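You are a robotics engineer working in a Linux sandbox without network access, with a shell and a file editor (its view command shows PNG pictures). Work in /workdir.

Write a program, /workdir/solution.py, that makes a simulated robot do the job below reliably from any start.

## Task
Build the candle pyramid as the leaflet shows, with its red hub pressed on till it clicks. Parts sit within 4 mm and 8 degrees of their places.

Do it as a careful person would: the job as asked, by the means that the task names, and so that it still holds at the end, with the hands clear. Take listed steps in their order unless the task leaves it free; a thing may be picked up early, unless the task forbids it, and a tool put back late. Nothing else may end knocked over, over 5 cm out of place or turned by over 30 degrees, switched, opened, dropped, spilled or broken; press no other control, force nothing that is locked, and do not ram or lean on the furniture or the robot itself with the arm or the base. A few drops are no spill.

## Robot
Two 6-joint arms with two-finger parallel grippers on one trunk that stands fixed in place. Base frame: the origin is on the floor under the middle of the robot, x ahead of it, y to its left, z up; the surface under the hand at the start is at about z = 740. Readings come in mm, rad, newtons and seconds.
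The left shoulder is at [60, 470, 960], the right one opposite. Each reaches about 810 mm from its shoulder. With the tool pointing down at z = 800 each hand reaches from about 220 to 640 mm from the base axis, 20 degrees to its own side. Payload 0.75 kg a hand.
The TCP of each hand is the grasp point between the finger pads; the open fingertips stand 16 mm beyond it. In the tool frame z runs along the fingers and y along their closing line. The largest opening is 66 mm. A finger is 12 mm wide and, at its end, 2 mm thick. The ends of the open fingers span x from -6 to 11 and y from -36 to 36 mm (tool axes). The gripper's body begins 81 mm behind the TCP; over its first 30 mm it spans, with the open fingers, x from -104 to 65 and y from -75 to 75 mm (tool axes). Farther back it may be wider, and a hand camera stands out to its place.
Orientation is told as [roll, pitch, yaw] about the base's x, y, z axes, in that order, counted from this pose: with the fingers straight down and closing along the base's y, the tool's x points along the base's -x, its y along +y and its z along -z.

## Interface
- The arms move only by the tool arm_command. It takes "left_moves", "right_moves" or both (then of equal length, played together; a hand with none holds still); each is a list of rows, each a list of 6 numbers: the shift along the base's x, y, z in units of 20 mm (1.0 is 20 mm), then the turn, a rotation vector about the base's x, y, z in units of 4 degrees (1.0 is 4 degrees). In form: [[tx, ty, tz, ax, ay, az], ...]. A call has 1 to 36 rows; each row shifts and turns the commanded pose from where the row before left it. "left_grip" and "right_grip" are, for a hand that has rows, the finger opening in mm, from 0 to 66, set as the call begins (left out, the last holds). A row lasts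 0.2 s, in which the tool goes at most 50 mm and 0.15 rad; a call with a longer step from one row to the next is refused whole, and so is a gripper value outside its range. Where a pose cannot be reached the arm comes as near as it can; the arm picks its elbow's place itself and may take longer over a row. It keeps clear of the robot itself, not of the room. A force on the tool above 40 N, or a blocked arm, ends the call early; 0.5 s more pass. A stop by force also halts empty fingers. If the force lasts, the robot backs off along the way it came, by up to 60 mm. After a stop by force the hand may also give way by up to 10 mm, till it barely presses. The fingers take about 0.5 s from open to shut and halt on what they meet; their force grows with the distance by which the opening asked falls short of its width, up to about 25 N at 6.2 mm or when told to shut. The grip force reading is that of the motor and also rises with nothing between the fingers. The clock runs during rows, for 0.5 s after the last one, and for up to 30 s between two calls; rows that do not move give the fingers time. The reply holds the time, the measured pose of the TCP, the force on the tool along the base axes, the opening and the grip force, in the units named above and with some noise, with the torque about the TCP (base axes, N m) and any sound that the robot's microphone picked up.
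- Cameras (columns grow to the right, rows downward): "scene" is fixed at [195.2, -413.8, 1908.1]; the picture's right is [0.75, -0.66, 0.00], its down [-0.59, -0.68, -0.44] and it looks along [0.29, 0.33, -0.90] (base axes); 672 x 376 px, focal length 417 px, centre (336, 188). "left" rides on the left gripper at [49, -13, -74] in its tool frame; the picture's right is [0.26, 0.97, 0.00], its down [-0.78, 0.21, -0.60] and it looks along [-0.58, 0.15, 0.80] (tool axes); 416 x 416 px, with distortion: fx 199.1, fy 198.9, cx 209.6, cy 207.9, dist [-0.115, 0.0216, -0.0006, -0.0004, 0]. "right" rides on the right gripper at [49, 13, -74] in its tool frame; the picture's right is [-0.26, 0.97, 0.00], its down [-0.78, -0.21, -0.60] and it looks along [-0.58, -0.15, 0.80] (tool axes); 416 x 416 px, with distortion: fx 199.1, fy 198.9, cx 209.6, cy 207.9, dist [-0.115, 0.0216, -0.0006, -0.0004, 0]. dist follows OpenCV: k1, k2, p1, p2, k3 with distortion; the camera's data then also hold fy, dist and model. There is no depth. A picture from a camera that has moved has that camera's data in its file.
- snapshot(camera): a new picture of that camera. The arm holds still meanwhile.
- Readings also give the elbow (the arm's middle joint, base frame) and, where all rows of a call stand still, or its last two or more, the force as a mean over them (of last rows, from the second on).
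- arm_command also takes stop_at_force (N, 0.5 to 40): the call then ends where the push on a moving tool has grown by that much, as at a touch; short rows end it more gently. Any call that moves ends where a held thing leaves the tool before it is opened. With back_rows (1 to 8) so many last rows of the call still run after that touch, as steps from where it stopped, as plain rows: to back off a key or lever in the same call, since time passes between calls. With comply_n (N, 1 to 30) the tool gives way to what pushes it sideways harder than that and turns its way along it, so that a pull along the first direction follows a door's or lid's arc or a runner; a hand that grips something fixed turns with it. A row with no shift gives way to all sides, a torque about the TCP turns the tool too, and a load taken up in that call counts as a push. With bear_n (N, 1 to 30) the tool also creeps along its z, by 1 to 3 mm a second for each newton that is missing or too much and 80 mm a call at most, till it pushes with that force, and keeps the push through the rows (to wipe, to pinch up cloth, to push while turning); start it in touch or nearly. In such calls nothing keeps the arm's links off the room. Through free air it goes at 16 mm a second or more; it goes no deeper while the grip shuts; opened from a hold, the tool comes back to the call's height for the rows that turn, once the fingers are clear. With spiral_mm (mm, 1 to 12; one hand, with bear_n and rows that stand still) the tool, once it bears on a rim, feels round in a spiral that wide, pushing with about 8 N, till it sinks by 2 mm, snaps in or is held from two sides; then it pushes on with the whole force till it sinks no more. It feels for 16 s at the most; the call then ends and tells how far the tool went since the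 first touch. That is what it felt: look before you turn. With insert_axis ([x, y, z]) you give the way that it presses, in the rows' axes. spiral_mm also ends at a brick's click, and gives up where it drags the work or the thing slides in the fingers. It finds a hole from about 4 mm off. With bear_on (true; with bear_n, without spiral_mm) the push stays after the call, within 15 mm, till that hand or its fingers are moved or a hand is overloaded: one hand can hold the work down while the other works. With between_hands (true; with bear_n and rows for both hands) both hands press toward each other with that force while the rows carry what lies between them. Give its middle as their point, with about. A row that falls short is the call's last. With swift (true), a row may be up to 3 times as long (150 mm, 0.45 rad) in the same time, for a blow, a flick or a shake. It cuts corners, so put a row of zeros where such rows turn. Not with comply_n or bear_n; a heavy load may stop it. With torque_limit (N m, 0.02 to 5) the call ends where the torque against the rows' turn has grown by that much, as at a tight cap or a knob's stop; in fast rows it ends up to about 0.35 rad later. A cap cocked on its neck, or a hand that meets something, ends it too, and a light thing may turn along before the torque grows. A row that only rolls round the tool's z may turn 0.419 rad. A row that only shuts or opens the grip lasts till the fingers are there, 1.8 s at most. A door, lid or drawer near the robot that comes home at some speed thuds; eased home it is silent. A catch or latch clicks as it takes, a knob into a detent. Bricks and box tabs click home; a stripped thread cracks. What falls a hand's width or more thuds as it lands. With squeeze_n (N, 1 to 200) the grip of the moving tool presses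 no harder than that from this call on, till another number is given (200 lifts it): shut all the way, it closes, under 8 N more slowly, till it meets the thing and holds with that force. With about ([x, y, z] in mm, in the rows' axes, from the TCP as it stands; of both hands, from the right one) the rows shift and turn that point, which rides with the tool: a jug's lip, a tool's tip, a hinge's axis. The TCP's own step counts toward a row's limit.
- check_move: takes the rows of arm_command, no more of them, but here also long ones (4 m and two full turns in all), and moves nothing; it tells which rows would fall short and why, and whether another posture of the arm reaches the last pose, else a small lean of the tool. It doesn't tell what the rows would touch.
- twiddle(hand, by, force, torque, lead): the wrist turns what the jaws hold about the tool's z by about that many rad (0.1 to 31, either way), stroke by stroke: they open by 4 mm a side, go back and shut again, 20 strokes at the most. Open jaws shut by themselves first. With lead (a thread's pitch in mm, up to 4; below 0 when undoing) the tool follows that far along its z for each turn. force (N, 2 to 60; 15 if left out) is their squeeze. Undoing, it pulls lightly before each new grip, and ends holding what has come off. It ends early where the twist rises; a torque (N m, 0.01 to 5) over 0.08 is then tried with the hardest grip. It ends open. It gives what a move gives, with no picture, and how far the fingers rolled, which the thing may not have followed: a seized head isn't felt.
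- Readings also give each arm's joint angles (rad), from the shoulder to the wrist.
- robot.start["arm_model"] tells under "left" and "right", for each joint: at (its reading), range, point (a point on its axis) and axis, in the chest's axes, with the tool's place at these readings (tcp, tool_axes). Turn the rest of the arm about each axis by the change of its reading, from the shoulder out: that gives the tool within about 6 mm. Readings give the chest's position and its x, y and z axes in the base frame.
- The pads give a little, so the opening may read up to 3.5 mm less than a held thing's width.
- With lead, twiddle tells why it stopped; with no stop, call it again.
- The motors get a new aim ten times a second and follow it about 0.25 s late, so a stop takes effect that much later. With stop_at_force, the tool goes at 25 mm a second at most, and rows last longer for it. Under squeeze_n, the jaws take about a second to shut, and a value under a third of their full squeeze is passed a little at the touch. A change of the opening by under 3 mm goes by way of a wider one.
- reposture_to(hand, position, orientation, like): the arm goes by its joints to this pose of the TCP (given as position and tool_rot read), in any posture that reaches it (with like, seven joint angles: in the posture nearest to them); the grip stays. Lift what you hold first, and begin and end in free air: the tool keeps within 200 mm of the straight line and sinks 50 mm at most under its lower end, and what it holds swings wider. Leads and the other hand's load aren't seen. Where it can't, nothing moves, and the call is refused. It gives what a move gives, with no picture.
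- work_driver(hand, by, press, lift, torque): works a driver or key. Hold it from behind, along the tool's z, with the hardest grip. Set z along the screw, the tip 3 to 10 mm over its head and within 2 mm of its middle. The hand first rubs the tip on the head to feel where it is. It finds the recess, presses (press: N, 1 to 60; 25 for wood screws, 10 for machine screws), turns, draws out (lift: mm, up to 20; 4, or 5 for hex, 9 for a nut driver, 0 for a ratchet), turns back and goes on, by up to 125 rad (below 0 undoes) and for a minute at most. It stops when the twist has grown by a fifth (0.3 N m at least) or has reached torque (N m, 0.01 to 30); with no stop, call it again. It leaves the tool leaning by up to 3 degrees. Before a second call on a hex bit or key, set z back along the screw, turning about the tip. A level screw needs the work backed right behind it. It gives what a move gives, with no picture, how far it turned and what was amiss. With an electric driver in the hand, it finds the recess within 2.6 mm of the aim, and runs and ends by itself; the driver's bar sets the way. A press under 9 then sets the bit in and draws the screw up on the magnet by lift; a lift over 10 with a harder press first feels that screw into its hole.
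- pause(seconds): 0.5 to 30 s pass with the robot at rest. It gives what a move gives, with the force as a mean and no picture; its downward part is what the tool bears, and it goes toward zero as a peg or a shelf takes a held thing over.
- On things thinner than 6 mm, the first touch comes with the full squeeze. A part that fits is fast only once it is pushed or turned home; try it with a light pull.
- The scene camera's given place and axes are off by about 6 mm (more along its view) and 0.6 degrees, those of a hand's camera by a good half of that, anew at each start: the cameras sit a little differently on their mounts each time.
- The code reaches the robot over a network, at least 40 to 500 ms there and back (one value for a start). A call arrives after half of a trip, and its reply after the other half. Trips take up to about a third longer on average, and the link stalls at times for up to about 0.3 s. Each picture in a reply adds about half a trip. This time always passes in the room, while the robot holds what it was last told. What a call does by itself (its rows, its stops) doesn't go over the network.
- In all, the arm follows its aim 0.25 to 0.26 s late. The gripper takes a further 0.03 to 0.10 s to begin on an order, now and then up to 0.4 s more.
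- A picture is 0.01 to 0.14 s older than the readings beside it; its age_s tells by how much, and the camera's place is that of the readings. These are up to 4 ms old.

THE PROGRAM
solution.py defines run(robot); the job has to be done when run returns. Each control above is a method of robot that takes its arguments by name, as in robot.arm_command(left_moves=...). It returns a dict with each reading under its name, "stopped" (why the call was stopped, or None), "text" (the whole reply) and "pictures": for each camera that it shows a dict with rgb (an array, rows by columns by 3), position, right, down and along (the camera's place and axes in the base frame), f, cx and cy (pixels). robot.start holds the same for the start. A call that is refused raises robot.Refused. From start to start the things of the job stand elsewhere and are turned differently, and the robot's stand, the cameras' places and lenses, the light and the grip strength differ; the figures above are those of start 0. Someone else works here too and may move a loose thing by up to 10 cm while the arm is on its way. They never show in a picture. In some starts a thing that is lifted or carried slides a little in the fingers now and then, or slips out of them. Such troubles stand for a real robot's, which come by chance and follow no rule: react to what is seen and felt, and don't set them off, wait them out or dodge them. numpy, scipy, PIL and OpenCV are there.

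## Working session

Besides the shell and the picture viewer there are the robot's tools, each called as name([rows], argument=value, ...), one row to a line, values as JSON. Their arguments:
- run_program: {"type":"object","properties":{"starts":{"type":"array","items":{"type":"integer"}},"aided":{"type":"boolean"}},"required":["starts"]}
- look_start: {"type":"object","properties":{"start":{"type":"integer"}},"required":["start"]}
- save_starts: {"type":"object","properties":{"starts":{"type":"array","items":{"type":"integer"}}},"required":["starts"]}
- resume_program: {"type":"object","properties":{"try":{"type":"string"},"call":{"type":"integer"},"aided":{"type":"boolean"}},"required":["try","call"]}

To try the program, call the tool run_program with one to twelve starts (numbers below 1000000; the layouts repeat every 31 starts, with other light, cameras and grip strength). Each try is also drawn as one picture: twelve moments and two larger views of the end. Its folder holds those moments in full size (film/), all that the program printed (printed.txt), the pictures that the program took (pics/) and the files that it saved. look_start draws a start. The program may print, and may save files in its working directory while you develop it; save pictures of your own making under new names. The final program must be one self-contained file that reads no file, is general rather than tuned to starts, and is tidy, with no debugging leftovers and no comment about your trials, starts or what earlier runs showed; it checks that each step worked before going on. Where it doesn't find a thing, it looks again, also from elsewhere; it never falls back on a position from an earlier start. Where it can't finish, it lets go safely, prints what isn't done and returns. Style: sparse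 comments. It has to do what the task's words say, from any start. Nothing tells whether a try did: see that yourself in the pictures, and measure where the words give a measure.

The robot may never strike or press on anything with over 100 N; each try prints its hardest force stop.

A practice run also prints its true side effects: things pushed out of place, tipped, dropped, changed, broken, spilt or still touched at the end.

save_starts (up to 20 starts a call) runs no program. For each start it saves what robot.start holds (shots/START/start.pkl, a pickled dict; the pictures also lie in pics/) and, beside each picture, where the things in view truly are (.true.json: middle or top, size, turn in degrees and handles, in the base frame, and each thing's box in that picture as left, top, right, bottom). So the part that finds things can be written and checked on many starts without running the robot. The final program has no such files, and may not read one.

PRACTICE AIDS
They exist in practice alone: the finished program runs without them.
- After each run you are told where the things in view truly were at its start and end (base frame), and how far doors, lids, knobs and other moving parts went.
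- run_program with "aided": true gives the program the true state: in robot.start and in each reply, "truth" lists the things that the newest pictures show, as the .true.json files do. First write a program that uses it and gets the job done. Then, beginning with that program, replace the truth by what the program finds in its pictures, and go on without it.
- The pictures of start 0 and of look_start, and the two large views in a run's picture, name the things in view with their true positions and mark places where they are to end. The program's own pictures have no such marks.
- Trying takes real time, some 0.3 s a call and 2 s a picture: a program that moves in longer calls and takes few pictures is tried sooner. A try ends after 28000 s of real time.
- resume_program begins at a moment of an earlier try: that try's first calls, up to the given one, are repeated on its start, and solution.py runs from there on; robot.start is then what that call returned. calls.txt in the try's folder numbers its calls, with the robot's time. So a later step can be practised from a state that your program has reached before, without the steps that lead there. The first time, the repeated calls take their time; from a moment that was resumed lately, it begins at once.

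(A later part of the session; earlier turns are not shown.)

```bash
cd /workdir && cat src/d_vision.py src/e_filter.py
```

```text
# ---------------------------------------------------------------- pictures

LEVELS = 40
# Clusters of each material: weight, then mean and spread of colour_features, with the table taken as white.
COLOURS = [
    (TABLE, 0.21, (0.04, -0.08, -0.53), (0.07, 0.07, 0.25)),
    (TABLE, 0.77, (0.00, 0.01, -0.04), (0.06, 0.06, 0.18)),
    (WOOD, 0.26, (1.23, -1.11, -1.19), (0.11, 0.19, 0.33)),
    (WOOD, 0.52, (1.05, -0.85, -0.57), (0.09, 0.12, 0.23)),
    (WOOD, 0.22, (0.73, -0.46, -0.23), (0.18, 0.18, 0.23)),
    (BRASS, 0.23, (1.64, -1.80, -1.86), (0.34, 0.46, 0.18)),
    (BRASS, 0.30, (1.13, -2.61, -1.52), (0.19, 0.42, 0.17)),
    (BRASS, 0.29, (0.81, -2.05, -1.01), (0.12, 0.42, 0.23)),
    (BRASS, 0.18, (0.42, -1.11, -0.23), (0.18, 0.40, 0.30)),
    (CREAM, 0.07, (0.56, -0.99, -0.99), (0.13, 0.22, 0.47)),
    (CREAM, 0.17, (0.38, -0.74, -0.19), (0.07, 0.10, 0.21)),
    (CREAM, 0.22, (0.25, -0.57, 0.09), (0.06, 0.10, 0.14)),
    (CREAM, 0.45, (0.14, -0.37, 0.30), (0.07, 0.11, 0.14)),
    (CREAM, 0.10, (0.02, -0.24, 0.41), (0.10, 0.13, 0.12)),
    (RED, 0.48, (3.42, -0.49, -1.60), (0.28, 0.20, 0.25)),
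    (RED, 0.21, (2.91, -0.80, -1.32), (0.50, 0.40, 0.27)),
    (RED, 0.22, (2.58, -0.20, -0.70), (0.33, 0.10, 0.23)),
    (RED, 0.09, (0.85, -0.19, -0.04), (0.47, 0.29, 0.29)),
    (GREEN, 0.12, (-0.31, -0.39, -2.52), (0.21, 0.25, 0.17)),
    (GREEN, 0.20, (-1.24, -1.39, -1.90), (0.35, 0.27, 0.26)),
    (GREEN, 0.29, (-1.53, -1.30, -1.13), (0.13, 0.11, 0.22)),
    (GREEN, 0.22, (-1.20, -1.01, -0.88), (0.14, 0.13, 0.26)),
    (GREEN, 0.17, (-0.66, -0.54, -0.64), (0.25, 0.21, 0.44)),
    (RACK, 0.75, (0.87, -0.76, -1.18), (0.14, 0.18, 0.37)),
    (RACK, 0.25, (0.54, -0.35, -0.62), (0.15, 0.15, 0.30)),
    (BLACK, 0.55, (0.19, -0.19, -1.99), (0.11, 0.13, 0.32)),
    (BLACK, 0.45, (0.07, -0.01, -1.69), (0.09, 0.11, 0.57)),
    (PALE, 1.00, (0.00, 0.10, 0.45), (0.06, 0.06, 0.15)),
]


def colour_features(balanced):
    r, g, b = np.moveaxis(np.log(balanced + 0.06), -1, 0)
    return np.stack([2 * (r - g), 2 * (b - g), (r + g + b) / 3], -1)


def material_table():
    """How likely each material is for each white-balanced colour."""
    axis = ((np.arange(LEVELS) + 0.5) / LEVELS) ** 2 * 2.8
    x = colour_features(np.stack(np.meshgrid(axis, axis, axis, indexing="ij"), -1).reshape(-1, 3))
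    table = np.zeros((len(x), ANY), np.float32)
    for material, weight, mean, spread in COLOURS:
        table[:, material] += weight * (1 + (((x - mean) / spread) ** 2).sum(1) / 6) ** -4.5 / np.prod(spread)
    table /= table.sum(1, keepdims=True)
    table[:, DARK] = table[:, BLACK]
    return table


class Picture:
    materials = material_table()

    def __init__(self, name, data):
        self.name = name
        self.rgb = np.asarray(data["rgb"])[..., :3].astype(np.float32)
        self.size = np.array(self.rgb.shape[1::-1])
        self.f = vec(data["f"], data.get("fy", data["f"]))
        self.c = vec(data["cx"], data["cy"]) + PIXEL_ORIGIN
        self.dist = np.array(data.get("dist", [0] * 5), float)
        u, _, vt = np.linalg.svd(np.array([data["right"], data["down"], data["along"]], float).T)
        self.told = self.pose = Pose(data["position"], u @ vt)
        self.white = vec(130, 130, 130)

    def pixels(self, flat):
        """From points of the ideal image plane to pixels."""
        k1, k2, p1, p2, k3 = self.dist
        x, y = flat[..., 0], flat[..., 1]
        r2 = x * x + y * y
        gain = 1 + r2 * (k1 + r2 * (k2 + r2 * k3))
        return np.stack([x * gain + 2 * p1 * x * y + p2 * (r2 + 2 * x * x),
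                         y * gain + 2 * p2 * x * y + p1 * (r2 + 2 * y * y)], -1) * self.f + self.c

    def project(self, points):
        local = self.pose.local(points)
        return self.pixels(np.clip(local[..., :2] / np.maximum(local[..., 2:], 1), -3, 3))

    def inside(self, uv, margin=3):
        return ((uv > margin) & (uv < self.size - 1 - margin)).all(-1)

    def rays_flat(self, flat):
        d = np.concatenate([flat, np.ones((len(flat), 1))], 1)
        return d / norm(d, axis=1, keepdims=True) @ self.pose.R.T

    def rays(self, uv):
        uv = np.asarray(uv, float).reshape(-1, 2)
        flat = (uv - self.c) / self.f
        for _ in range(12 if self.dist.any() else 0):
            flat = flat + (uv - self.pixels(flat)) / self.f
        return self.rays_flat(flat)

    def on_plane(self, uv, z):
        d = self.rays(uv)
        return self.pose.p + d * ((z - self.pose.p[2]) / np.minimum(d[:, 2:], -1e-3))

    def sample(self, uv):
        uv = uv.astype(np.float32)
        return cv2.remap(self.rgb, uv[..., 0], uv[..., 1], cv2.INTER_CUBIC, borderMode=cv2.BORDER_REPLICATE)

    def table_colour(self):
        grid = np.stack(np.meshgrid(np.arange(240, 680, 12), np.arange(-580, 580, 12), [TABLE_Z]), -1).reshape(-1, 3)
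        uv = self.project(grid)
        u, v = uv[self.inside(uv)].astype(int).T
        rgb = self.rgb[v, u]
        grey = rgb[(rgb.min(1) > 0.68 * rgb.max(1)) & (rgb[:, 1] > 60) & (rgb[:, 1] < 215)]
        if len(grey) < 150:
            return None
        return np.median(grey / grey[:, 1:2], 0) * np.percentile(grey[:, 1], 65)

    def classify(self, rgb):
        """Index into the table of materials."""
        k = (np.sqrt(np.maximum(rgb, 0) / (2.8 * self.white).astype(np.float32)) * LEVELS).astype(int)
        k = np.minimum(k, LEVELS - 1)
        return (k[..., 0] * LEVELS + k[..., 1]) * LEVELS + k[..., 2]

    def codes(self):
        return self.classify(self.rgb)

    def chance(self, material):
        return Picture.materials[:, material][self.codes]

    def lookup(self, image, points, outside=0.0):
        """Values of an image of this size where the points appear."""
        uv = self.project(points).astype(np.float32).reshape(-1, points.shape[-2], 2)
        return np.concatenate([cv2.remap(image, part, None, cv2.INTER_LINEAR, borderValue=outside)
                               for part in np.split(uv, range(30000, len(uv), 30000))]).reshape(points.shape[:-1])

    def coarse_rays(self):
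        """Rays in the camera's axes, for every third pixel."""
        return self.rays(np.stack(np.meshgrid(*[np.arange(1, n, 3) for n in self.size]), -1)) @ self.pose.R

    def owners(self, scene):
        """For every third pixel, the index of the solid that it shows, or -1."""
        return cast(scene, self.pose.p, self.coarse_rays @ self.pose.R.T)[1].reshape((self.size[1] + 1) // 3, -1)


class Outline:
    """The visible borders between materials on one solid of a scene, as the picture should show them."""

    def __init__(self, pic, scene, index, spacing=3.0):
        shape, pose = scene[index]
        eye = pose.local(pic.pose.p)
        step = [spacing * max(norm(piece.centre - eye), 60) / pic.f[0] for piece in shape.pieces]
        edges = [piece.edges(eye, s) for piece, s in zip(shape.pieces, step)]
        points, tangents = (np.concatenate(part) for part in zip(*edges))
        to_camera = pic.pose.inv() * pose
        local, along = to_camera(points), tangents @ to_camera.R.T
        flat = local[:, :2] / np.maximum(local[:, 2:], 1)
        keep = (local[:, 2] > 15) & pic.inside(pic.pixels(flat), 5)
        points, local, along, flat = points[keep], local[keep], along[keep], flat[keep]
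        along = along[:, :2] - flat * along[:, 2:]
        normals = along[:, ::-1] * (1, -1) / (norm(along, axis=1, keepdims=True) + 1e-12)
        probes = flat + normals * vec(-1.3, -0.25, 0.25, 1.3)[:, None, None] / pic.f[0]
        depth, owner, material = (a.reshape(4, -1) for a in cast(scene, pic.pose.p, pic.rays_flat(probes.reshape(-1, 2))))
        distance = norm(local, axis=1)
        own = (owner[1:3] == index) & (np.abs(depth[1:3] - distance) < 4 + 0.02 * distance)
        flip = own[1] & (~own[0] | (material[1] == DARK))
        normals[flip] *= -1
        material[:, flip], owner[:, flip], depth[:, flip] = material[::-1, flip], owner[::-1, flip], depth[::-1, flip]
        plain = (material[2] == material[3]) & (material[0] != material[2]) & ((material[0] == material[1]) | (owner[0] != index))
        in_front = (depth[2] > distance - 4 - 0.02 * distance) & (material[2] != BLACK) & (material[0] != BLACK)
        keep = own.any(0) & np.where(material[1] == BLACK, (owner[2] < 0) & (owner[3] < 0), (material[1] != material[2]) & plain & in_front)
        self.points, self.flat, self.normals = points[keep], flat[keep], normals[keep]
        self.inner, self.outer = material[1, keep], material[2, keep]
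        self.offsets, self.strength = np.zeros((2, 2, len(self.points)))

    def search(self, pic, reach):
        """Looks along each normal for such a border; keeps the two best places."""
        n = len(self.points)
        if not n:
            return
        reach = int(np.ceil(2 * reach))
        t = np.arange(-reach - 6, reach + 7) / 2
        side = self.normals[:, ::-1] * (1, -1) / pic.f[0]
        line = self.flat[:, None] + self.normals[:, None] * t[:, None] / pic.f[0]
        rgb = (pic.sample(pic.pixels(line + 0.6 * side[:, None])) + pic.sample(pic.pixels(line - 0.6 * side[:, None]))) / 2
        codes = pic.classify(rgb)
        inner = Picture.materials[codes, self.inner[:, None]]
        known = (self.outer != ANY)[:, None]
        outer = np.where(known, Picture.materials[codes, np.minimum(self.outer, ANY - 1)[:, None]], 1 - inner)
        m = 2 * reach + 1
        before = np.maximum(inner[:, 2:2 + m], inner[:, 4:4 + m])
        after = np.maximum(outer[:, 8:8 + m], outer[:, 10:10 + m])
        leaves = 1 - np.minimum(inner[:, 8:8 + m], inner[:, 10:10 + m])
        light = rgb.mean(2) + 8
        darker = np.clip(3 - 3 * np.minimum(light[:, 8:8 + m], light[:, 10:10 + m]) / light[:, 3:3 + m], 0, 1)
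        hole = self.outer == DARK
        self.unlit = (light[:, reach + 2:reach + 11].max(1) < 0.36 * pic.white.mean()) & (self.inner != BLACK)
        after[hole] = leaves[hole] = darker[hole]
        colour = rgb / pic.white.astype(np.float32)
        colour = colour - 0.6 * colour.mean(2, keepdims=True)
        slope = norm(colour[:, 2:] - colour[:, :-2], axis=2)
        low, mid, high = slope[:, 4:4 + m], slope[:, 5:5 + m], slope[:, 6:6 + m]
        score = np.minimum(mid / 0.06, 1) * np.sqrt(before * (0.7 * after + 0.3 * leaves)) * (mid >= low) * (mid > high)
        score = score * (0.75 + 0.25 * mid / (mid.max(1, keepdims=True) + 1e-6))
        rows = np.arange(n)
        for k in range(2):
            best = score.argmax(1)
            a, b, c = low[rows, best], mid[rows, best], high[rows, best]
            self.offsets[k] = t[best + 6] + np.clip(0.25 * (c - a) / np.maximum(2 * b - a - c, 1e-6), -0.3, 0.3)
            self.strength[k] = score[rows, best]
            score[rows, best] = 0
        self.strength[self.strength < 0.25] = 0

    def misfit(self, camera, pose, f, scale):
        """Residuals in pixels, their weights, and their slopes for a twist of the solid about its origin."""
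        arms = self.points @ pose.R.T
        local = camera.local(arms + pose.p)
        z = np.maximum(local[:, 2:], 5)
        flat = local[:, :2] / z
        both = ((flat - self.flat) * self.normals).sum(1) * f - self.offsets
        fit = self.strength / (1 + (both / scale) ** 2) ** 2
        pick = fit[1] > fit[0]
        g = np.concatenate([self.normals, -(self.normals * flat).sum(1, keepdims=True)], 1) * f / z @ camera.R.T
        return np.where(pick, both[1], both[0]), fit.max(0), np.concatenate([g, np.cross(arms, g)], 1)

    def slide(self, pic, reach):
        """Coarse search: the shift in the picture at which the outline best encloses its colours."""
        reach = int(reach)
        pad, side = reach + 8, 2 * reach + 1
        score = np.zeros((side, side), np.float32)
        plain = np.flatnonzero(self.inner != DARK)
        plain = plain[::1 + len(plain) // 120]
        for material in set(self.inner[plain]):
            chance = np.pad(cv2.GaussianBlur(pic.chance(material), (0, 0), 1.2), pad, mode="edge")
            some = plain[self.inner[plain] == material]
            for way in (-1, 1):
                for u, v in pic.pixels(self.flat[some] + way * 2.2 * self.normals[some] / pic.f[0]).round().astype(int) + 8:
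                    score -= way * chance[v:v + side, u:u + side]
        steps = np.arange(-reach, reach + 1)
        score = score / max(len(plain), 1) - 0.12 * (steps ** 2 + steps[:, None] ** 2) / reach ** 2
        shift = steps[list(np.unravel_index(score.argmax(), score.shape)[::-1])]
        uv = pic.pixels(self.flat)
        moved = pic.rays(uv + shift) @ pic.pose.R
        self.offsets = np.tile(((moved[:, :2] / moved[:, 2:] - self.flat) * self.normals).sum(1) * pic.f[0], (2, 1))
        self.strength = np.ones_like(self.offsets)


class Fit:
    """One solid of a scene fitted to a picture; `spread` is the covariance of its pose relative to the camera."""

    def __init__(self, pic, scene, index, spread):
        scene = list(scene)
        shape, start = scene[index]
        self.pose, self.count, self.support = start, 0, 0.0
        outline = Outline(pic, scene, index)
        if len(outline.points) < 8:
            return
        slopes = outline.misfit(pic.pose, start, pic.f[0], 1)[2]
        self.doubt = doubt = np.sqrt(((slopes @ spread) * slopes).sum(1).mean())
        stages = [None, 7, 4, 2] if doubt > 2.5 else [6, 3, 2] if doubt > 1.2 else [3, 2]
        prior, drawn = np.linalg.inv(spread), start
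        for reach in stages:
            if norm(self.pose(shape.corners[::5]) - drawn(shape.corners[::5]), axis=1).max() > 0.8:
                scene[index], drawn = (shape, self.pose), self.pose
                outline = Outline(pic, scene, index)
                if len(outline.points) < 8:
                    return
            if reach:
                outline.search(pic, reach)
            else:
                outline.slide(pic, min(4.5 * doubt, 70))
            for k in range(4 if reach else 2):
                r, w, slopes = outline.misfit(pic.pose, self.pose, pic.f[0], max(0.8, reach / (1.2 + k)) if reach else 200)
                w = w * (4 / max(1, reach - 2) if reach else 0.05)
                # Blur and lighting widen or narrow a whole outline a little; that offset is left free.
                common, total = slopes.T @ w, w.sum() + 30
                self.weight = slopes.T * w @ slopes - np.outer(common, common) / total
                self.pull = common * (w @ r) / total - slopes.T @ (w * r)
                step = np.linalg.solve(self.weight + prior, self.pull - prior @ start.twist_to(self.pose))
                self.pose, self.pull = self.pose.moved(step), self.pull - self.weight @ step
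        borne_out = (w > 0) & (np.abs(r) < 1)
        self.outline, self.count = outline, int((borne_out | ~outline.unlit).sum())
        self.support = borne_out.sum() / max(self.count, 0.6 * len(r))

    @property
    def evidence(self):
        """How much the picture speaks for (above 0) or against the solid being here."""
        return (self.support - 0.62) * np.clip((self.count - 10) / 30, 0, 1)


# ---------------------------------------------------------------- what is known

def variances(mm, degrees):
    return np.diag(np.concatenate([np.broadcast_to(mm, 3), np.broadcast_to(degrees, 3) * DEG]) ** 2)


class Filter:
    """The joint covariance of all nodes."""

    def __init__(self):
        self.nodes, self.cov = [], np.zeros((0, 0))

    def add(self, node, cov):
        n = len(self.cov)
        self.cov = np.pad(self.cov, (0, len(cov)))
        self.cov[n:, n:] = cov
        self.nodes.append(node)
        return slice(n, len(self.cov))

    def relative(self, camera, node):
        return node.slopes() - lever(node.pose.p - camera.pose.p) @ camera.slopes()

    def spread(self, camera, node):
        slopes = self.relative(camera, node)
        return slopes @ self.cov @ slopes.T

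    def update(self, camera, node, fit):
        seen_from, done = camera.pose, np.zeros(len(self.cov))
        ray = fit.pose(node.shape.centre) - seen_from.p
        floor = variances(0.1 + 0.0005 * norm(ray), 0.1)
        floor[:3, :3] += np.outer(ray, ray) * 0.003 ** 2
        to_origin = lever(fit.pose.p - seen_from.p - ray)
        soften = np.linalg.inv(np.eye(6) + fit.weight @ to_origin @ floor @ to_origin.T)
        weight, pull = soften @ fit.weight, soften @ fit.pull
        for _ in range(3):
            back = seen_from * camera.pose.inv()
            slopes = in_axes(back.R) @ self.relative(camera, node)
            gap = (back * node.pose).twist_to(fit.pose) + slopes @ done
            gain = self.cov @ slopes.T @ np.linalg.inv(np.eye(6) + weight @ slopes @ self.cov @ slopes.T)
            change = gain @ (weight @ gap + pull) - done
            done += change
            for other in self.nodes:
                other.correct(change[other.index])
            if np.abs(slopes[3:] @ change).max() < 0.003:
                break
        self.cov -= gain @ weight @ slopes @ self.cov
        self.cov = (self.cov + self.cov.T) / 2


class Node:
    """Something whose pose relative to its parent is estimated."""

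    def __init__(self, known, local, cov, parent=None):
        self.known, self.local, self.parent = known, local, parent
        self.index = known.add(self, cov)

    @property
    def pose(self):
        return self.parent.pose * self.local if self.parent else self.local

    def own_slopes(self):
        return np.eye(6)

    def slopes(self):
        if self.parent:
            R = self.parent.pose.R
            slopes = lever(R @ self.local.p) @ self.parent.slopes()
        else:
            R, slopes = np.eye(3), np.zeros((6, len(self.known.cov)))
        slopes[:, self.index] += in_axes(R) @ self.own_slopes()
        return slopes

    def correct(self, change):
        self.local = self.local.moved(change)

    def loosen(self, cov):
        self.known.cov[self.index, self.index] += cov

    def put(self, parent, local, cov):
        self.parent, self.local = parent, local
        self.known.cov[self.index], self.known.cov[:, self.index] = 0, 0
        self.loosen(cov)


# ---------------------------------------------------------------- the arms

JOINT_LOW = vec(-3.0, -1.75, 0.45, -2.95, 0.25, -2.95)
JOINT_HIGH = vec(3.0, 1.17, 3.0, 2.95, 2.12, 2.95)
UPPER_ARM, FOREARM, HAND = vec(59.55, 0, 300), 300.0, 199.8
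DOWN = np.diag([-1.0, 1, -1])
MOUNTS = {"left": Pose((48.85, -13.1, -73.3), rot(vec(-31.13, -23.98, 72.5) * DEG)),
          "right": Pose((48.2, 12.6, -74.1), rot(vec(-25.68, -33.38, 100.85) * DEG))}


def tool_axes(azimuth, tilt, roll=0.0):
    """The tool leaning from straight down toward an azimuth; with no roll its camera is on the lower side."""
    return rot_z(azimuth) @ rot_y(-np.asarray(tilt)) @ rot_z(roll) @ DOWN


class Arm(Node):
    """The tool's true pose: the read joint angles plus offsets, on a stand of its own, plus a small drift."""
    DRIFT = variances(0.8, 0.15)

    def __init__(self, known, name, reading):
        self.name, self.sign = name, -1 if name == "left" else 1
        self.shoulder = vec(60, -470 * self.sign, 960)
        self.offsets, self.drift = np.zeros(6), np.zeros(6)
        self.q = self.joints_in(reading)
        cov = np.diag(np.concatenate([(vec(1, 1.2, 1.2, 2.5, 2.5, 2.5) * DEG) ** 2, np.diag(self.DRIFT)]))
        super().__init__(known, None, cov, Node(known, Pose(self.shoulder), variances(5, 0.35)))
        self.camera = Node(known, MOUNTS[name], variances(3, 0.35), self)
        self.held = None
        self.ready = self.inverse(Pose((330, -500 * self.sign, 1080), tool_axes(0.0, 0.2)))
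        # The command leads each joint by its sag, and by its friction in the direction of travel.
        self.sag, self.friction = vec(0, -0.004, -0.015, 0, 0, 0), vec(0.005, 0.014, 0.008, 0.002, 0.003, 0.002)
        self.lead_cov = np.tile(np.diag([0.008, 0.002]) ** 2, (3, 1, 1))
        self.aim, self.way = self.q + self.sag, np.zeros(6)
        self.command = Pose(self.read_pose(self.aim).p, DOWN)
        self.read(reading)

    def links(self, q):
        """Joint frames, elbow, wrist and tool, from the shoulder."""
        q = np.moveaxis(q, -1, 0)
        frames = [rot_z(self.sign * q[0])]
        for axis, angle in ((1, q[1]), (1, q[2]), (2, self.sign * q[3]), (1, q[4]), (2, self.sign * q[5])):
            frames.append(frames[-1] @ spin(axis, angle))
        elbow = frames[1] @ UPPER_ARM
        wrist = elbow + frames[2][..., 2] * FOREARM
        return frames, elbow, wrist, Pose(wrist + frames[5][..., 2] * HAND, frames[5])

    def read_pose(self, q):
        return self.links(q)[3].shifted(self.shoulder)

    def inverse(self, pose):
        x, y, z = np.moveaxis(pose.p - pose.R[..., 2] * HAND - self.shoulder, -1, 0)
        r, upper, kink = np.hypot(x, y), norm(UPPER_ARM), np.arctan2(UPPER_ARM[0], UPPER_ARM[2])
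        bend = np.arccos(np.clip((r * r + z * z - upper ** 2 - FOREARM ** 2) / (2 * upper * FOREARM), -1, 1))
        swing = np.arctan2(y, x)
        lean = np.arctan2(r, z) - np.arctan2(FOREARM * np.sin(bend), upper + FOREARM * np.cos(bend)) - kink
        M = (rot_z(swing) @ rot_y(lean + bend + kink)).swapaxes(-1, -2) @ pose.R
        return np.stack([self.sign * swing, lean, bend + kink, self.sign * np.arctan2(M[..., 1, 2], M[..., 0, 2]),
                         np.arccos(np.clip(M[..., 2, 2], -1, 1)), self.sign * np.arctan2(M[..., 2, 1], -M[..., 2, 0])], -1)

    def solve(self, pose):
        """The joint readings at which the tool truly has this pose."""
        return self.inverse((self.parent.pose.inv() * pose).moved(-self.drift).shifted(self.shoulder)) - self.offsets

    def pose_at(self, q):
        return self.parent.pose * self.links(q + self.offsets)[3].moved(self.drift)

    def joints_in(self, reading):
        return np.delete(reading[self.name + "_joint angles"], 2)

    def read(self, reading):
        q = self.joints_in(reading)
        keep = np.exp(-norm(q - self.q) - 0.05 * (q != self.q).any())
        rows, cov = slice(self.index.start + 6, self.index.stop), self.known.cov
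        cov[rows] *= keep
        cov[:, rows] *= keep
        cov[rows, rows] += (1.003 - keep ** 2) * self.DRIFT
        self.q, self.drift = q, self.drift * keep
        self.width, self.force = reading[self.name + "_width"], np.array(reading[self.name + "_wrist_force"])
        self.correct(np.zeros(12))

    def correct(self, change):
        self.offsets, self.drift = self.offsets + change[:6], self.drift + change[6:]
        self.local = self.links(self.q + self.offsets)[3].moved(self.drift)

    def own_slopes(self):
        frames, elbow, wrist, tool = self.links(self.q + self.offsets)
        axes = np.array([R[:, k] * (self.sign if k == 2 else 1) for R, k in zip(frames, (2, 1, 1, 2, 1, 2))])
        pivots = np.array([0 * elbow, 0 * elbow, elbow, wrist, wrist, wrist])
        return np.hstack([np.hstack([np.cross(axes, tool.p - pivots), axes]).T, np.eye(6)])

    @property
    def shape(self):
        return fingers(self.width)

    def solids(self, viewer):
        """What this arm, its fingers aside, hides from a camera."""
        frames, elbow, _, _ = self.links(self.q + self.offsets)
        solids = [(hand_body(self.width), self.pose)]
        if viewer != self.name:
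            solids += [(CAMERA_BODY, self.pose), (UPPER_LINK, self.parent.pose * Pose(R=frames[1])),
                       (LOWER_LINK, self.parent.pose * Pose(elbow, frames[2]))]
        return solids

    def balls(self, q, width, load=None):
        """Centres and radii of balls that cover the arm, the hand and its load (shape, pose in the tool)."""
        _, elbow, wrist, tool = self.links(q + self.offsets)
        hand = hand_balls(width)
        if load:
            skin = load[1](load[0].skin)
            hand = np.vstack([hand, np.hstack([skin, np.ones((len(skin), 1))])])
        upper, fore = np.linspace(0.7, 1, 3)[:, None], np.linspace(0.15, 1, 7)[:, None]
        centres = np.concatenate([elbow[:, None] * upper, elbow[:, None] + (wrist - elbow)[:, None] * fore, tool(hand[:, :3])], 1)
        return self.parent.pose(centres), np.concatenate([[55] * 3, [44] * 7, hand[:, 3]])

    def settled(self):
        """Joint angles that give the read place of the tool, or of the part it holds, at the commanded wrist angles.

        The robot solves a command's position exactly but its orientation only roughly, so the readings of single
        joints say little about their lag.
        """
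        q = self.aim - self.sag - self.way * self.friction
        tip = self.held.local.p if self.held else np.zeros(3)
        slopes = lever(self.local.R @ tip)[:3] @ self.own_slopes()[:, :3]
        for _ in range(2):
            q[:3] += np.linalg.solve(slopes, self.read_pose(self.q)(tip) - self.read_pose(q)(tip))
        return q

    def rows(self, path):
        """Command rows that take the joints along a path of readings."""
        rows, at = [], self.settled()
        for q in path:
            way = np.sign(q - at) * (np.abs(q - at) > 0.0008)
            at = np.where(way != 0, q, at)
            self.aim = np.where(way != 0, q + self.sag + way * self.friction, self.aim)
            self.way = np.where(way != 0, way, self.way)
            twist = self.command.twist_to(self.read_pose(self.aim))
            count = int(max(norm(twist[:3]) / 48, norm(twist[3:]) / 0.145)) + 1
            rows += [twist / count / np.repeat([20, 4 * DEG], 3)] * count
            self.command = self.command.moved(twist)
        return rows

    def learn_lead(self, before):
        """After a free move: corrects the large joints' sag and friction by where they came to rest."""
        now = self.settled()
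        travel = norm((now - before)[1:5])
        for j, cov in enumerate(self.lead_cov):
            cov += np.diag([0.0008 ** 2 + (0.012 * travel) ** 2, 0.0002 ** 2 + (0.002 * travel) ** 2])
            beyond = self.aim[j] - now[j] - self.sag[j]
            moved = (now[j] - before[j]) * self.way[j] > 0.003
            if moved or abs(beyond) > self.friction[j]:
                slope = vec(1, self.way[j] if moved else np.sign(beyond))
                gain = cov @ slope / (slope @ cov @ slope + 0.0015 ** 2)
                change = gain * (beyond - slope[1] * self.friction[j])
                self.sag[j], self.friction[j] = self.sag[j] + change[0], np.clip(self.friction[j] + change[1], 0.001, 0.025)
                cov -= np.outer(gain, slope @ cov)
```

```bash
cd /workdir && cat src/f_detect.py src/g_world.py
```

```text
# ---------------------------------------------------------------- finding things

TABLE_AREA = vec(170, -780), vec(830, 660)


class Rest:
    """One way in which a kind of thing rests on the table, with a template to look for it."""

    def __init__(self, kind, shape, material, key, turn=None, lift=0.0, period=360, play=(0.3, 0.3), rare=False):
        self.kind, self.shape, self.material, self.period = kind, shape, material, period * DEG
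        self.rare, self.on_table = rare, lift == 0
        R = np.eye(3) if turn is None else turn
        key = R @ vec(*key)
        self.pose = Pose((-key[0], -key[1], lift - (shape.corners @ R[2]).min()), R)
        self.cov = variances((7, 7, play[0]), (play[1], play[1], 10))
        self.height = TABLE_Z + self.pose.p[2] + key[2]
        self.top = TABLE_Z + self.pose(shape.corners)[:, 2].max()

    @functools.cache
    def template(self, slant):
        """Outline points, outward normals and materials, as seen from +x at this angle from above."""
        R = tool_axes(np.pi, slant)
        centre = self.pose(self.shape.centre)
        view = Picture("", dict(rgb=np.zeros((600, 600, 3)), f=1000, cx=300, cy=300, position=centre - 1000 * R[:, 2],
                                right=R[:, 0], down=R[:, 1], along=R[:, 2]))
        outline = Outline(view, [(self.shape, self.pose)], 0)
        rim = np.flatnonzero(outline.outer == ANY)
        rim = rim[np.linspace(0, len(rim) - 1, 32).astype(int)]
        return self.pose(outline.points[rim]), outline.normals[rim] @ R[:, :2].T, outline.inner[rim]

    def match(self, pic, maps, spots, yaws, slant):
        """The best of these placings as rows (x, y, yaw, score)."""
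        points, normals, materials = self.template(slant)
        probe = np.clip(self.shape.radius / 18, 4, 9)
        for stride, keep in ((4, 2500), (1, 400)):
            poses, score = Pose(spots, rot_z(yaws)), 0
            for m in set(materials[::stride]):
                some = np.flatnonzero(materials[::stride] == m) * stride
                inner, outer = (pic.lookup(maps(m), poses(points[some] + way * probe * normals[some]), 0.3) for way in (-1, 1))
                score = score + (inner - outer).sum(1) * stride / len(points)
            best = np.argsort(-score)[:keep]
            spots, yaws, score = spots[best], yaws[best], score[best]
        return np.column_stack([spots[:, :2], yaws, score])

    def candidates(self, pic, maps, count):
        """The likeliest poses, given a map of each material."""
        v, u = np.nonzero(maps(self.material) > 0.5)
        spots = pic.on_plane(np.stack([u, v], 1), self.height)
        spots = spots[((spots[:, :2] > TABLE_AREA[0]) & (spots[:, :2] < TABLE_AREA[1])).all(1)]
        spots = spots[norm(spots - pic.pose.p, axis=1) < pic.f[0] * (2 + self.shape.radius / 80 + 2 * (pic.name == "scene"))]
        grain = 3.5 + self.shape.radius / 40
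        spots = spots[np.unique((spots[:, 0] // grain) * 1000 + spots[:, 1] // grain, return_index=True)[1]] * (1, 1, 0) + EZ * TABLE_Z
        if not len(spots):
            return []
        if self.period:
            yaws = np.arange(-self.period / 2, self.period / 2, min(12 * DEG, 9 / self.shape.radius))
            rows = self.match(pic, maps, np.repeat(spots, len(yaws), 0), np.tile(yaws, len(spots)), 0.0)
        else:
            x, y, z = (pic.pose.p - spots).T
            slants = np.minimum(np.arctan2(np.hypot(x, y), z - self.shape.centre[2]) // 0.3, 3) * 0.3 + 0.15
            rows = np.vstack([self.match(pic, maps, spots[slants == s], np.arctan2(y, x)[slants == s], s) for s in set(slants)])
        found = []
        while len(found) < count and rows[:, 3].max() > 0.28:
            x, y, yaw, score = rows[rows[:, 3].argmax()]
            found.append((score, self, Pose((x, y, TABLE_Z), rot_z(yaw)) * self.pose))
            alike = np.abs(wrap(rows[:, 2] - yaw, self.period or 1e-9)) < 0.7
            rows[alike & (norm(rows[:, :2] - (x, y), axis=1) < min(0.4 * self.shape.radius + 6, 25)), 3] = 0
        return found

    def phased(self, pic, pose):
        """Turns a round part about its axis until its holes and cups lie where the picture lacks its own colour."""
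        if self.kind not in ("base", "turntable", "hub"):
            return pose
        marks = [piece.centre + 0.6 * (piece.corners() - piece.centre) for piece in self.shape.pieces if norm(piece.centre[:2]) > 10]
        turned = pose * Pose(R=rot_z(np.arange(0, 120, 3) * DEG))
        own = pic.chance(self.material) * np.minimum(pic.rgb.mean(2) / pic.white.mean(), 1).astype(np.float32)
        return turned[pic.lookup(own, turned(np.concatenate(marks)), 0.5).sum(1).argmin()]


RESTS = [
    Rest("base", BASE, WOOD, (0, 45, 20), period=0),
    Rest("leaflet", LEAFLET, PALE, (10, 0, 18), period=30, play=(1, 0.5)),
    Rest("yoke", YOKE, GREEN, (0, 10, 10), period=120),
    Rest("hub", HUB, RED, (0, 0, 28), period=0),
    Rest("turntable", TURNTABLE, CREAM, (15, 0, 37), period=0, play=(0.5, 1)),
    Rest("turntable", TURNTABLE, CREAM, (0, 20, 37), rot_y(25 * DEG), play=(3, 5)),
    *[Rest("rack", shape, RACK, (0, 12, shape.corners[:, 2].max()), play=(1, 0.3)) for shape in RACKS],
    Rest("pillar", PILLAR, CREAM, (0, 0, 115), lift=14, period=0, play=(0.7, 1)),
    Rest("tree", TREE, GREEN, (0, 0, 30), period=0, play=(2.5, 0.7)),
    Rest("tree", TREE, GREEN, (0, 0, 30), rot_y(103 * DEG), play=(1.5, 4)),
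    Rest("candle", CANDLE, RED, (0, 0, 45), lift=4, period=0, play=(1.5, 1)),
    Rest("vane", VANE, CREAM, (80, 0, 4), rot_y(9 * DEG) @ rot_x(-35 * DEG), play=(1, 2)),
    Rest("vane", VANE, CREAM, (80, 0, 4), rot_y(2 * DEG), lift=7, play=(1, 2)),
    # After a fall: lying on the table, or propped on something.
    *[Rest(*thing, lift=lift, play=play, rare=True) for lift, play in ((0, (1, 3)), (13, (11, 10))) for thing in (
        ("turntable", TURNTABLE, CREAM, (0, 0, 37), rot_y(106.5 * DEG)),
        ("pillar", PILLAR, CREAM, (0, 0, 60), rot_y(90 * DEG)),
        ("candle", CANDLE, RED, (0, 0, 37), rot_y(90 * DEG)),
        ("hub", HUB, RED, (0, 0, 14), rot_y(90 * DEG)),
        ("vane", VANE, CREAM, (80, 0, 4), rot_x(30 * DEG)),
        ("vane", VANE, CREAM, (80, 0, 4), rot_x(-75 * DEG)),
        ("vane", VANE, CREAM, (80, 0, 4), rot_y(4 * DEG) @ rot_x(145 * DEG)))],
    *[Rest(*thing, lift=13, play=(11, 10), rare=True) for thing in (
        ("tree", TREE, GREEN, (0, 0, 30), rot_y(103 * DEG)),
        ("yoke", YOKE, GREEN, (0, 10, 10)),
        ("vane", VANE, CREAM, (80, 0, 4), rot_x(-30 * DEG)))],
    Rest("candle", CANDLE, RED, (0, 0, 45), period=0, rare=True),
    Rest("hub", HUB, RED, (0, 0, 28), lift=13, period=0, play=(11, 10), rare=True),
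]
COUNTS = dict(base=1, leaflet=1, yoke=1, hub=1, turntable=1, rack=3, pillar=3, tree=3, candle=3, vane=6)
LANDMARKS = ("base", "leaflet", "yoke", "hub", "turntable", "rack")


def detect(pic, scene, owners, rests, count, camera_cov):
    """Up to `count` fits of a kind of thing that the scene does not hold yet; `owners` is the scene's image."""
    @functools.cache
    def explained(material):
        alike = {BLACK, PALE, material, {WOOD: RACK, RACK: WOOD}.get(material)}
        return np.array([bool(shape.materials & alike) for shape, _ in scene] + [False])[owners]

    @functools.cache
    def maps(material):
        known = cv2.resize(explained(material).astype(np.float32), tuple(pic.size.tolist())) > 0.2
        return cv2.GaussianBlur(np.where(known, np.float32(0.3), pic.chance(material)), (0, 0), 0.7)

    tried = sorted((c for rest in rests for c in rest.candidates(pic, maps, count + 1)), key=lambda c: -c[0])
    fits = []
    for score, rest, pose in tried[:2 * count + 2]:
        if score > 0.6 * tried[0][0]:
            arm = lever(pose.p - pic.pose.p)
            spread = rest.cov + arm @ camera_cov @ arm.T * np.diag(vec(0, 0, 1, 1, 1, 0))
            fit = Fit(pic, scene + [(rest.shape, rest.phased(pic, pose))], len(scene), spread)
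            fit.rest, fit.start, fit.score = rest, pose, score
            fits.append(fit)
    found, taken = [], np.zeros(owners.shape, bool)
    for fit in sorted(fits, key=lambda fit: 0.1 * fit.rest.rare - fit.support - 0.3 * fit.score):
        if fit.evidence > 0.02 and len(found) < count:
            mask = pic.owners([(fit.rest.shape, fit.pose)]) == 0
            around = (cv2.dilate(mask.astype(np.uint8), np.ones((5, 5))) > mask) & (owners < 0)
            on_table = fit.rest.kind != "rack" or (pic.chance(TABLE)[1::3, 1::3][around].sum() > 0.55 * around.sum() and abs(fit.pose.p[1]) < 600)
            if on_table and (mask & ~taken & ~explained(fit.rest.material)).sum() > 0.6 * mask.sum():
                taken |= mask
                found.append(fit)
    return found


# ---------------------------------------------------------------- seeing

STEPS = ("turntable", "tree", "pillar", "yoke", "candle", "hub", "vane")
ROTOR = ("turntable", "tree", "hub", "vane")


class Body(Node):
    """A thing on the table, in a hand or on the pyramid.  Once lost it stays an obstacle until it is found again."""

    def __init__(self, known, kind):
        super().__init__(known, Pose(), variances(1, 1))
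        self.kind, self.shape, self.seat = kind, None, None
        self.trust, self.failures = -0.1, 0

    @property
    def lost(self):
        return self.trust < 0 or isinstance(self.parent, Body) and self.parent.lost

    @property
    def sure(self):
        return self.trust > 0.25 or self.parent is not None


class Eyes:
    """Keeps the filter in step with the robot's readings and pictures."""

    def __init__(self, robot):
        self.robot, self.known = robot, Filter()
        self.arms = {name: Arm(self.known, name, robot.start) for name in HANDS}
        told = Picture("scene", robot.start["pictures"]["scene"]).told
        turn = in_axes(told.R)
        self.cameras = {name: arm.camera for name, arm in self.arms.items()}
        self.cameras["scene"] = Node(self.known, told, turn @ variances((6, 6, 12), 0.6) @ turn.T)
        self.whites = {name: [] for name in self.cameras}
        self.bodies = [Body(self.known, kind) for kind, count in COUNTS.items() for _ in range(count)]
        self.base, self.rotor = self.of_kind("base", "turntable")
        self.thorough = False

    def of_kind(self, *kinds):
        return [body for body in self.bodies if body.kind in kinds]

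    def scene(self, viewer, first=None, without=()):
        """The solids that a camera may see, led by one node's."""
        nodes = [body for body in self.bodies if not body.lost and body not in without] + list(self.arms.values())
        nodes = [first] * bool(first) + [node for node in nodes if node is not first]
        return ([(node.shape, node.pose) for node in nodes] + [(STAND, Pose())]
                + [solid for arm in self.arms.values() for solid in arm.solids(viewer)])

    def develop(self, name, data):
        pic = Picture(name, data)
        pic.pose = self.cameras[name].pose
        white = pic.table_colour()
        if white is not None:
            self.whites[name].append(white)
        if self.whites[name]:
            pic.white = np.median(self.whites[name], 0)
        pic.fits = {}
        return pic

    def fit(self, pic, node, slack):
        return Fit(pic, self.scene(pic.name, node), 0, self.known.spread(self.cameras[pic.name], node) + slack)

    def retrace(self, pic, body, fit, gain):
        """Tries whether a body that fits poorly has slid in the fingers, turned with the rotor or been nudged."""
        mover, tries, slack = body, [body.local], variances((6, 6, 2), (3, 3, 6))
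        if isinstance(body.parent, Arm):
            tries += [body.local * Pose((0, 0, way * d)) for d in (4, 9, 15) for way in (-1, 1)]
            tries += [Pose(PAD, rot_y(way * a * DEG)) * Pose(-PAD) * body.local for a in (8, 18, 30) for way in (-1, 1)]
            slack = variances(1.5, 3)
        elif body.seat:
            mover, slack = self.rotor, variances(0.8, (1, 1, 3))
            tries = [mover.local * Pose(R=rot_z(way * a * DEG)) for a in (6, 13, 21, 30, 40) for way in (-1, 1)]
        start = best = mover.local
        first, bar = fit, max(fit.support + gain, 0.62)
        for mover.local in tries:
            other = self.fit(pic, body, slack)
            if other.support > bar and other.count > max(0.7 * first.count, 30):
                fit, best, bar = other, mover.local, other.support + 0.02
        mover.local = best
        if fit is not first:
            mover.loosen(slack + variances(0, (0, 0, 5)) * (mover is self.rotor))
            self.log("retraced", body.kind, start.twist_to(best), body.pose.twist_to(fit.pose), first.count, first.support, bar)  #DEV
        return fit

    def measure(self, pic, node, slack=variances(0.7, 0.7), at_work=False):
        """Fits a body or a hand's fingers to the picture and, if the outline is borne out, learns from it."""
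        camera = self.cameras[pic.name]
        fit = self.fit(pic, node, slack)
        if at_work and fit.count > 35:
            limit, gain = (0.68, 0.1) if node.seat and node.kind in ("turntable", "hub") else (0.48, 0.2)
            if fit.support < limit:
                fit = self.retrace(pic, node, fit, gain)
        pic.fits[node], fit.good, fit.bad = fit, fit.support > 0.52, fit.count > 25 and fit.support < 0.33
        if fit.good:
            spread = self.known.spread(camera, node)
            gap = node.pose.twist_to(fit.pose)
            fit.surprise = gap @ np.linalg.solve(np.eye(6) + fit.weight @ (spread + variances(0.3, 0.2)), fit.weight @ gap)
            if fit.surprise > 25 and isinstance(node, Body):
                node.loosen(variances(3, 3))
            self.known.update(camera, node, fit)
            pic.pose = camera.pose
        return fit

    def study(self, pic, bodies=None):
        """Measures the bodies in view, the large ones first, and notes those that are not where they were."""
        if pic.name in self.arms and len(self.whites[pic.name]) < 6:
            self.measure(pic, self.arms[pic.name], variances(0.2, 0.05))
        ranked = []
        for body in self.bodies if bodies is None else bodies:
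            if body.shape:
                local = pic.pose.local(body.pose(body.shape.centre))
                size = pic.f[0] * body.shape.radius / norm(local)
                if local[2] + body.shape.radius > 0.5 * norm(local) and size > 14:
                    ranked.append((body.lost, body.kind in ("leaflet", "rack"), -size, len(ranked), body))
        for *_, body in sorted(ranked):
            if COUNTS[body.kind] > 1 and np.trace(self.known.spread(self.cameras[pic.name], body)[:2, :2]) > 16 ** 2:
                continue
            fit = self.measure(pic, body, at_work=body.kind in ROTOR if body.seat else bodies is not None)
            if not body.parent and (pic.name in self.arms or not 0.25 < fit.support < 0.62):
                body.trust = np.clip(body.trust + fit.evidence, -0.1, 0.8)
            elif body.seat and body.parent in pic.fits and pic.fits[body.parent].good:
                body.trust = np.clip(body.trust + 0.3 * fit.good - 0.3 * fit.bad, -0.1, 0.8)

    def lose(self, body):
        """Notes that a body is no longer where it was, but probably near."""
        if body.parent:
            body.put(None, Pose((*body.pose.p[:2], TABLE_Z), body.pose.R), variances(1, 1))
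        body.trust, body.seat, self.thorough = -0.1, None, True
        self.log("lost", body.kind, body.pose.p.round())  #DEV

    def host(self, kind):
        return self.of_kind(PARTS[kind].host)[0]

    def free_seats(self, kind):
        return [seat for seat in PARTS[kind].seats if all(body.seat is not seat for body in self.bodies)]

    def check_seats(self, pic):
        """Looks whether a lost part has dropped into a seat."""
        for body in self.bodies:
            if body.shape and body.lost and not body.parent and body.kind in STEPS and (self.host(body.kind).seat or PARTS[body.kind].host == "base"):
                host, before = self.host(body.kind), body.local
                for seat in self.free_seats(body.kind):
                    body.put(host, seat, variances(1.5, 2))
                    if self.measure(pic, body).evidence > 0.08:
                        body.seat, body.trust = seat, 0.4
                        break
                else:
                    body.put(None, before, variances(1, 1))

    def discover(self, pic, kinds=COUNTS):
        """Looks all over a picture for bodies that are lost, or that fit better than those not yet sure."""
        camera, drawn = self.cameras[pic.name], None
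        self.check_seats(pic)
        for kind in kinds:
            unsure = [body for body in self.of_kind(kind) if not body.sure]
            if not unsure:
                continue
            poor = [body for body in unsure if body in pic.fits and pic.fits[body].count > 20 and pic.fits[body].support < 0.75]
            rests = [rest for rest in RESTS if rest.kind == kind and (self.thorough or not rest.rare)]
            slopes, seen_from = camera.slopes(), pic.pose
            scene = self.scene(pic.name, without=poor)
            if drawn != poor:
                owners, drawn = pic.owners(scene), poor
            for fit in detect(pic, scene, owners, rests, len(unsure), slopes @ self.known.cov @ slopes.T):
                pose = camera.pose * seen_from.inv() * fit.pose
                gaps = {body: norm(body.pose(body.shape.centre) - pose(fit.rest.shape.centre)) if body.shape else 150 for body in unsure}
                body = min(unsure, key=lambda body: body.trust + gaps[body] / 1e4 - 2 * (gaps[body] < 25))
                if fit.evidence > body.trust or body in poor and fit.support > pic.fits[body].support + 0.1:
                    unsure.remove(body)
                    drawn = None
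                    if body is self.base:
                        pose = min((pose * Pose(R=rot_z(k * 120 * DEG)) for k in range(3)), key=lambda pose: norm(pose.R - body.pose.R))
                    level_pose = Pose((*pose.p[:2], fit.start.p[2]), turn_onto(pose.R @ fit.start.R[2], EZ) @ pose.R)
                    body.put(None, level_pose, fit.rest.cov + variances((60, 60, 0), (0, 0, 20)))
                    body.shape, body.trust = fit.rest.shape, fit.evidence
                    fit.pose, fit.good = pose, True
                    self.known.update(camera, body, fit)
                    pic.pose, pic.fits[body] = camera.pose, fit
```

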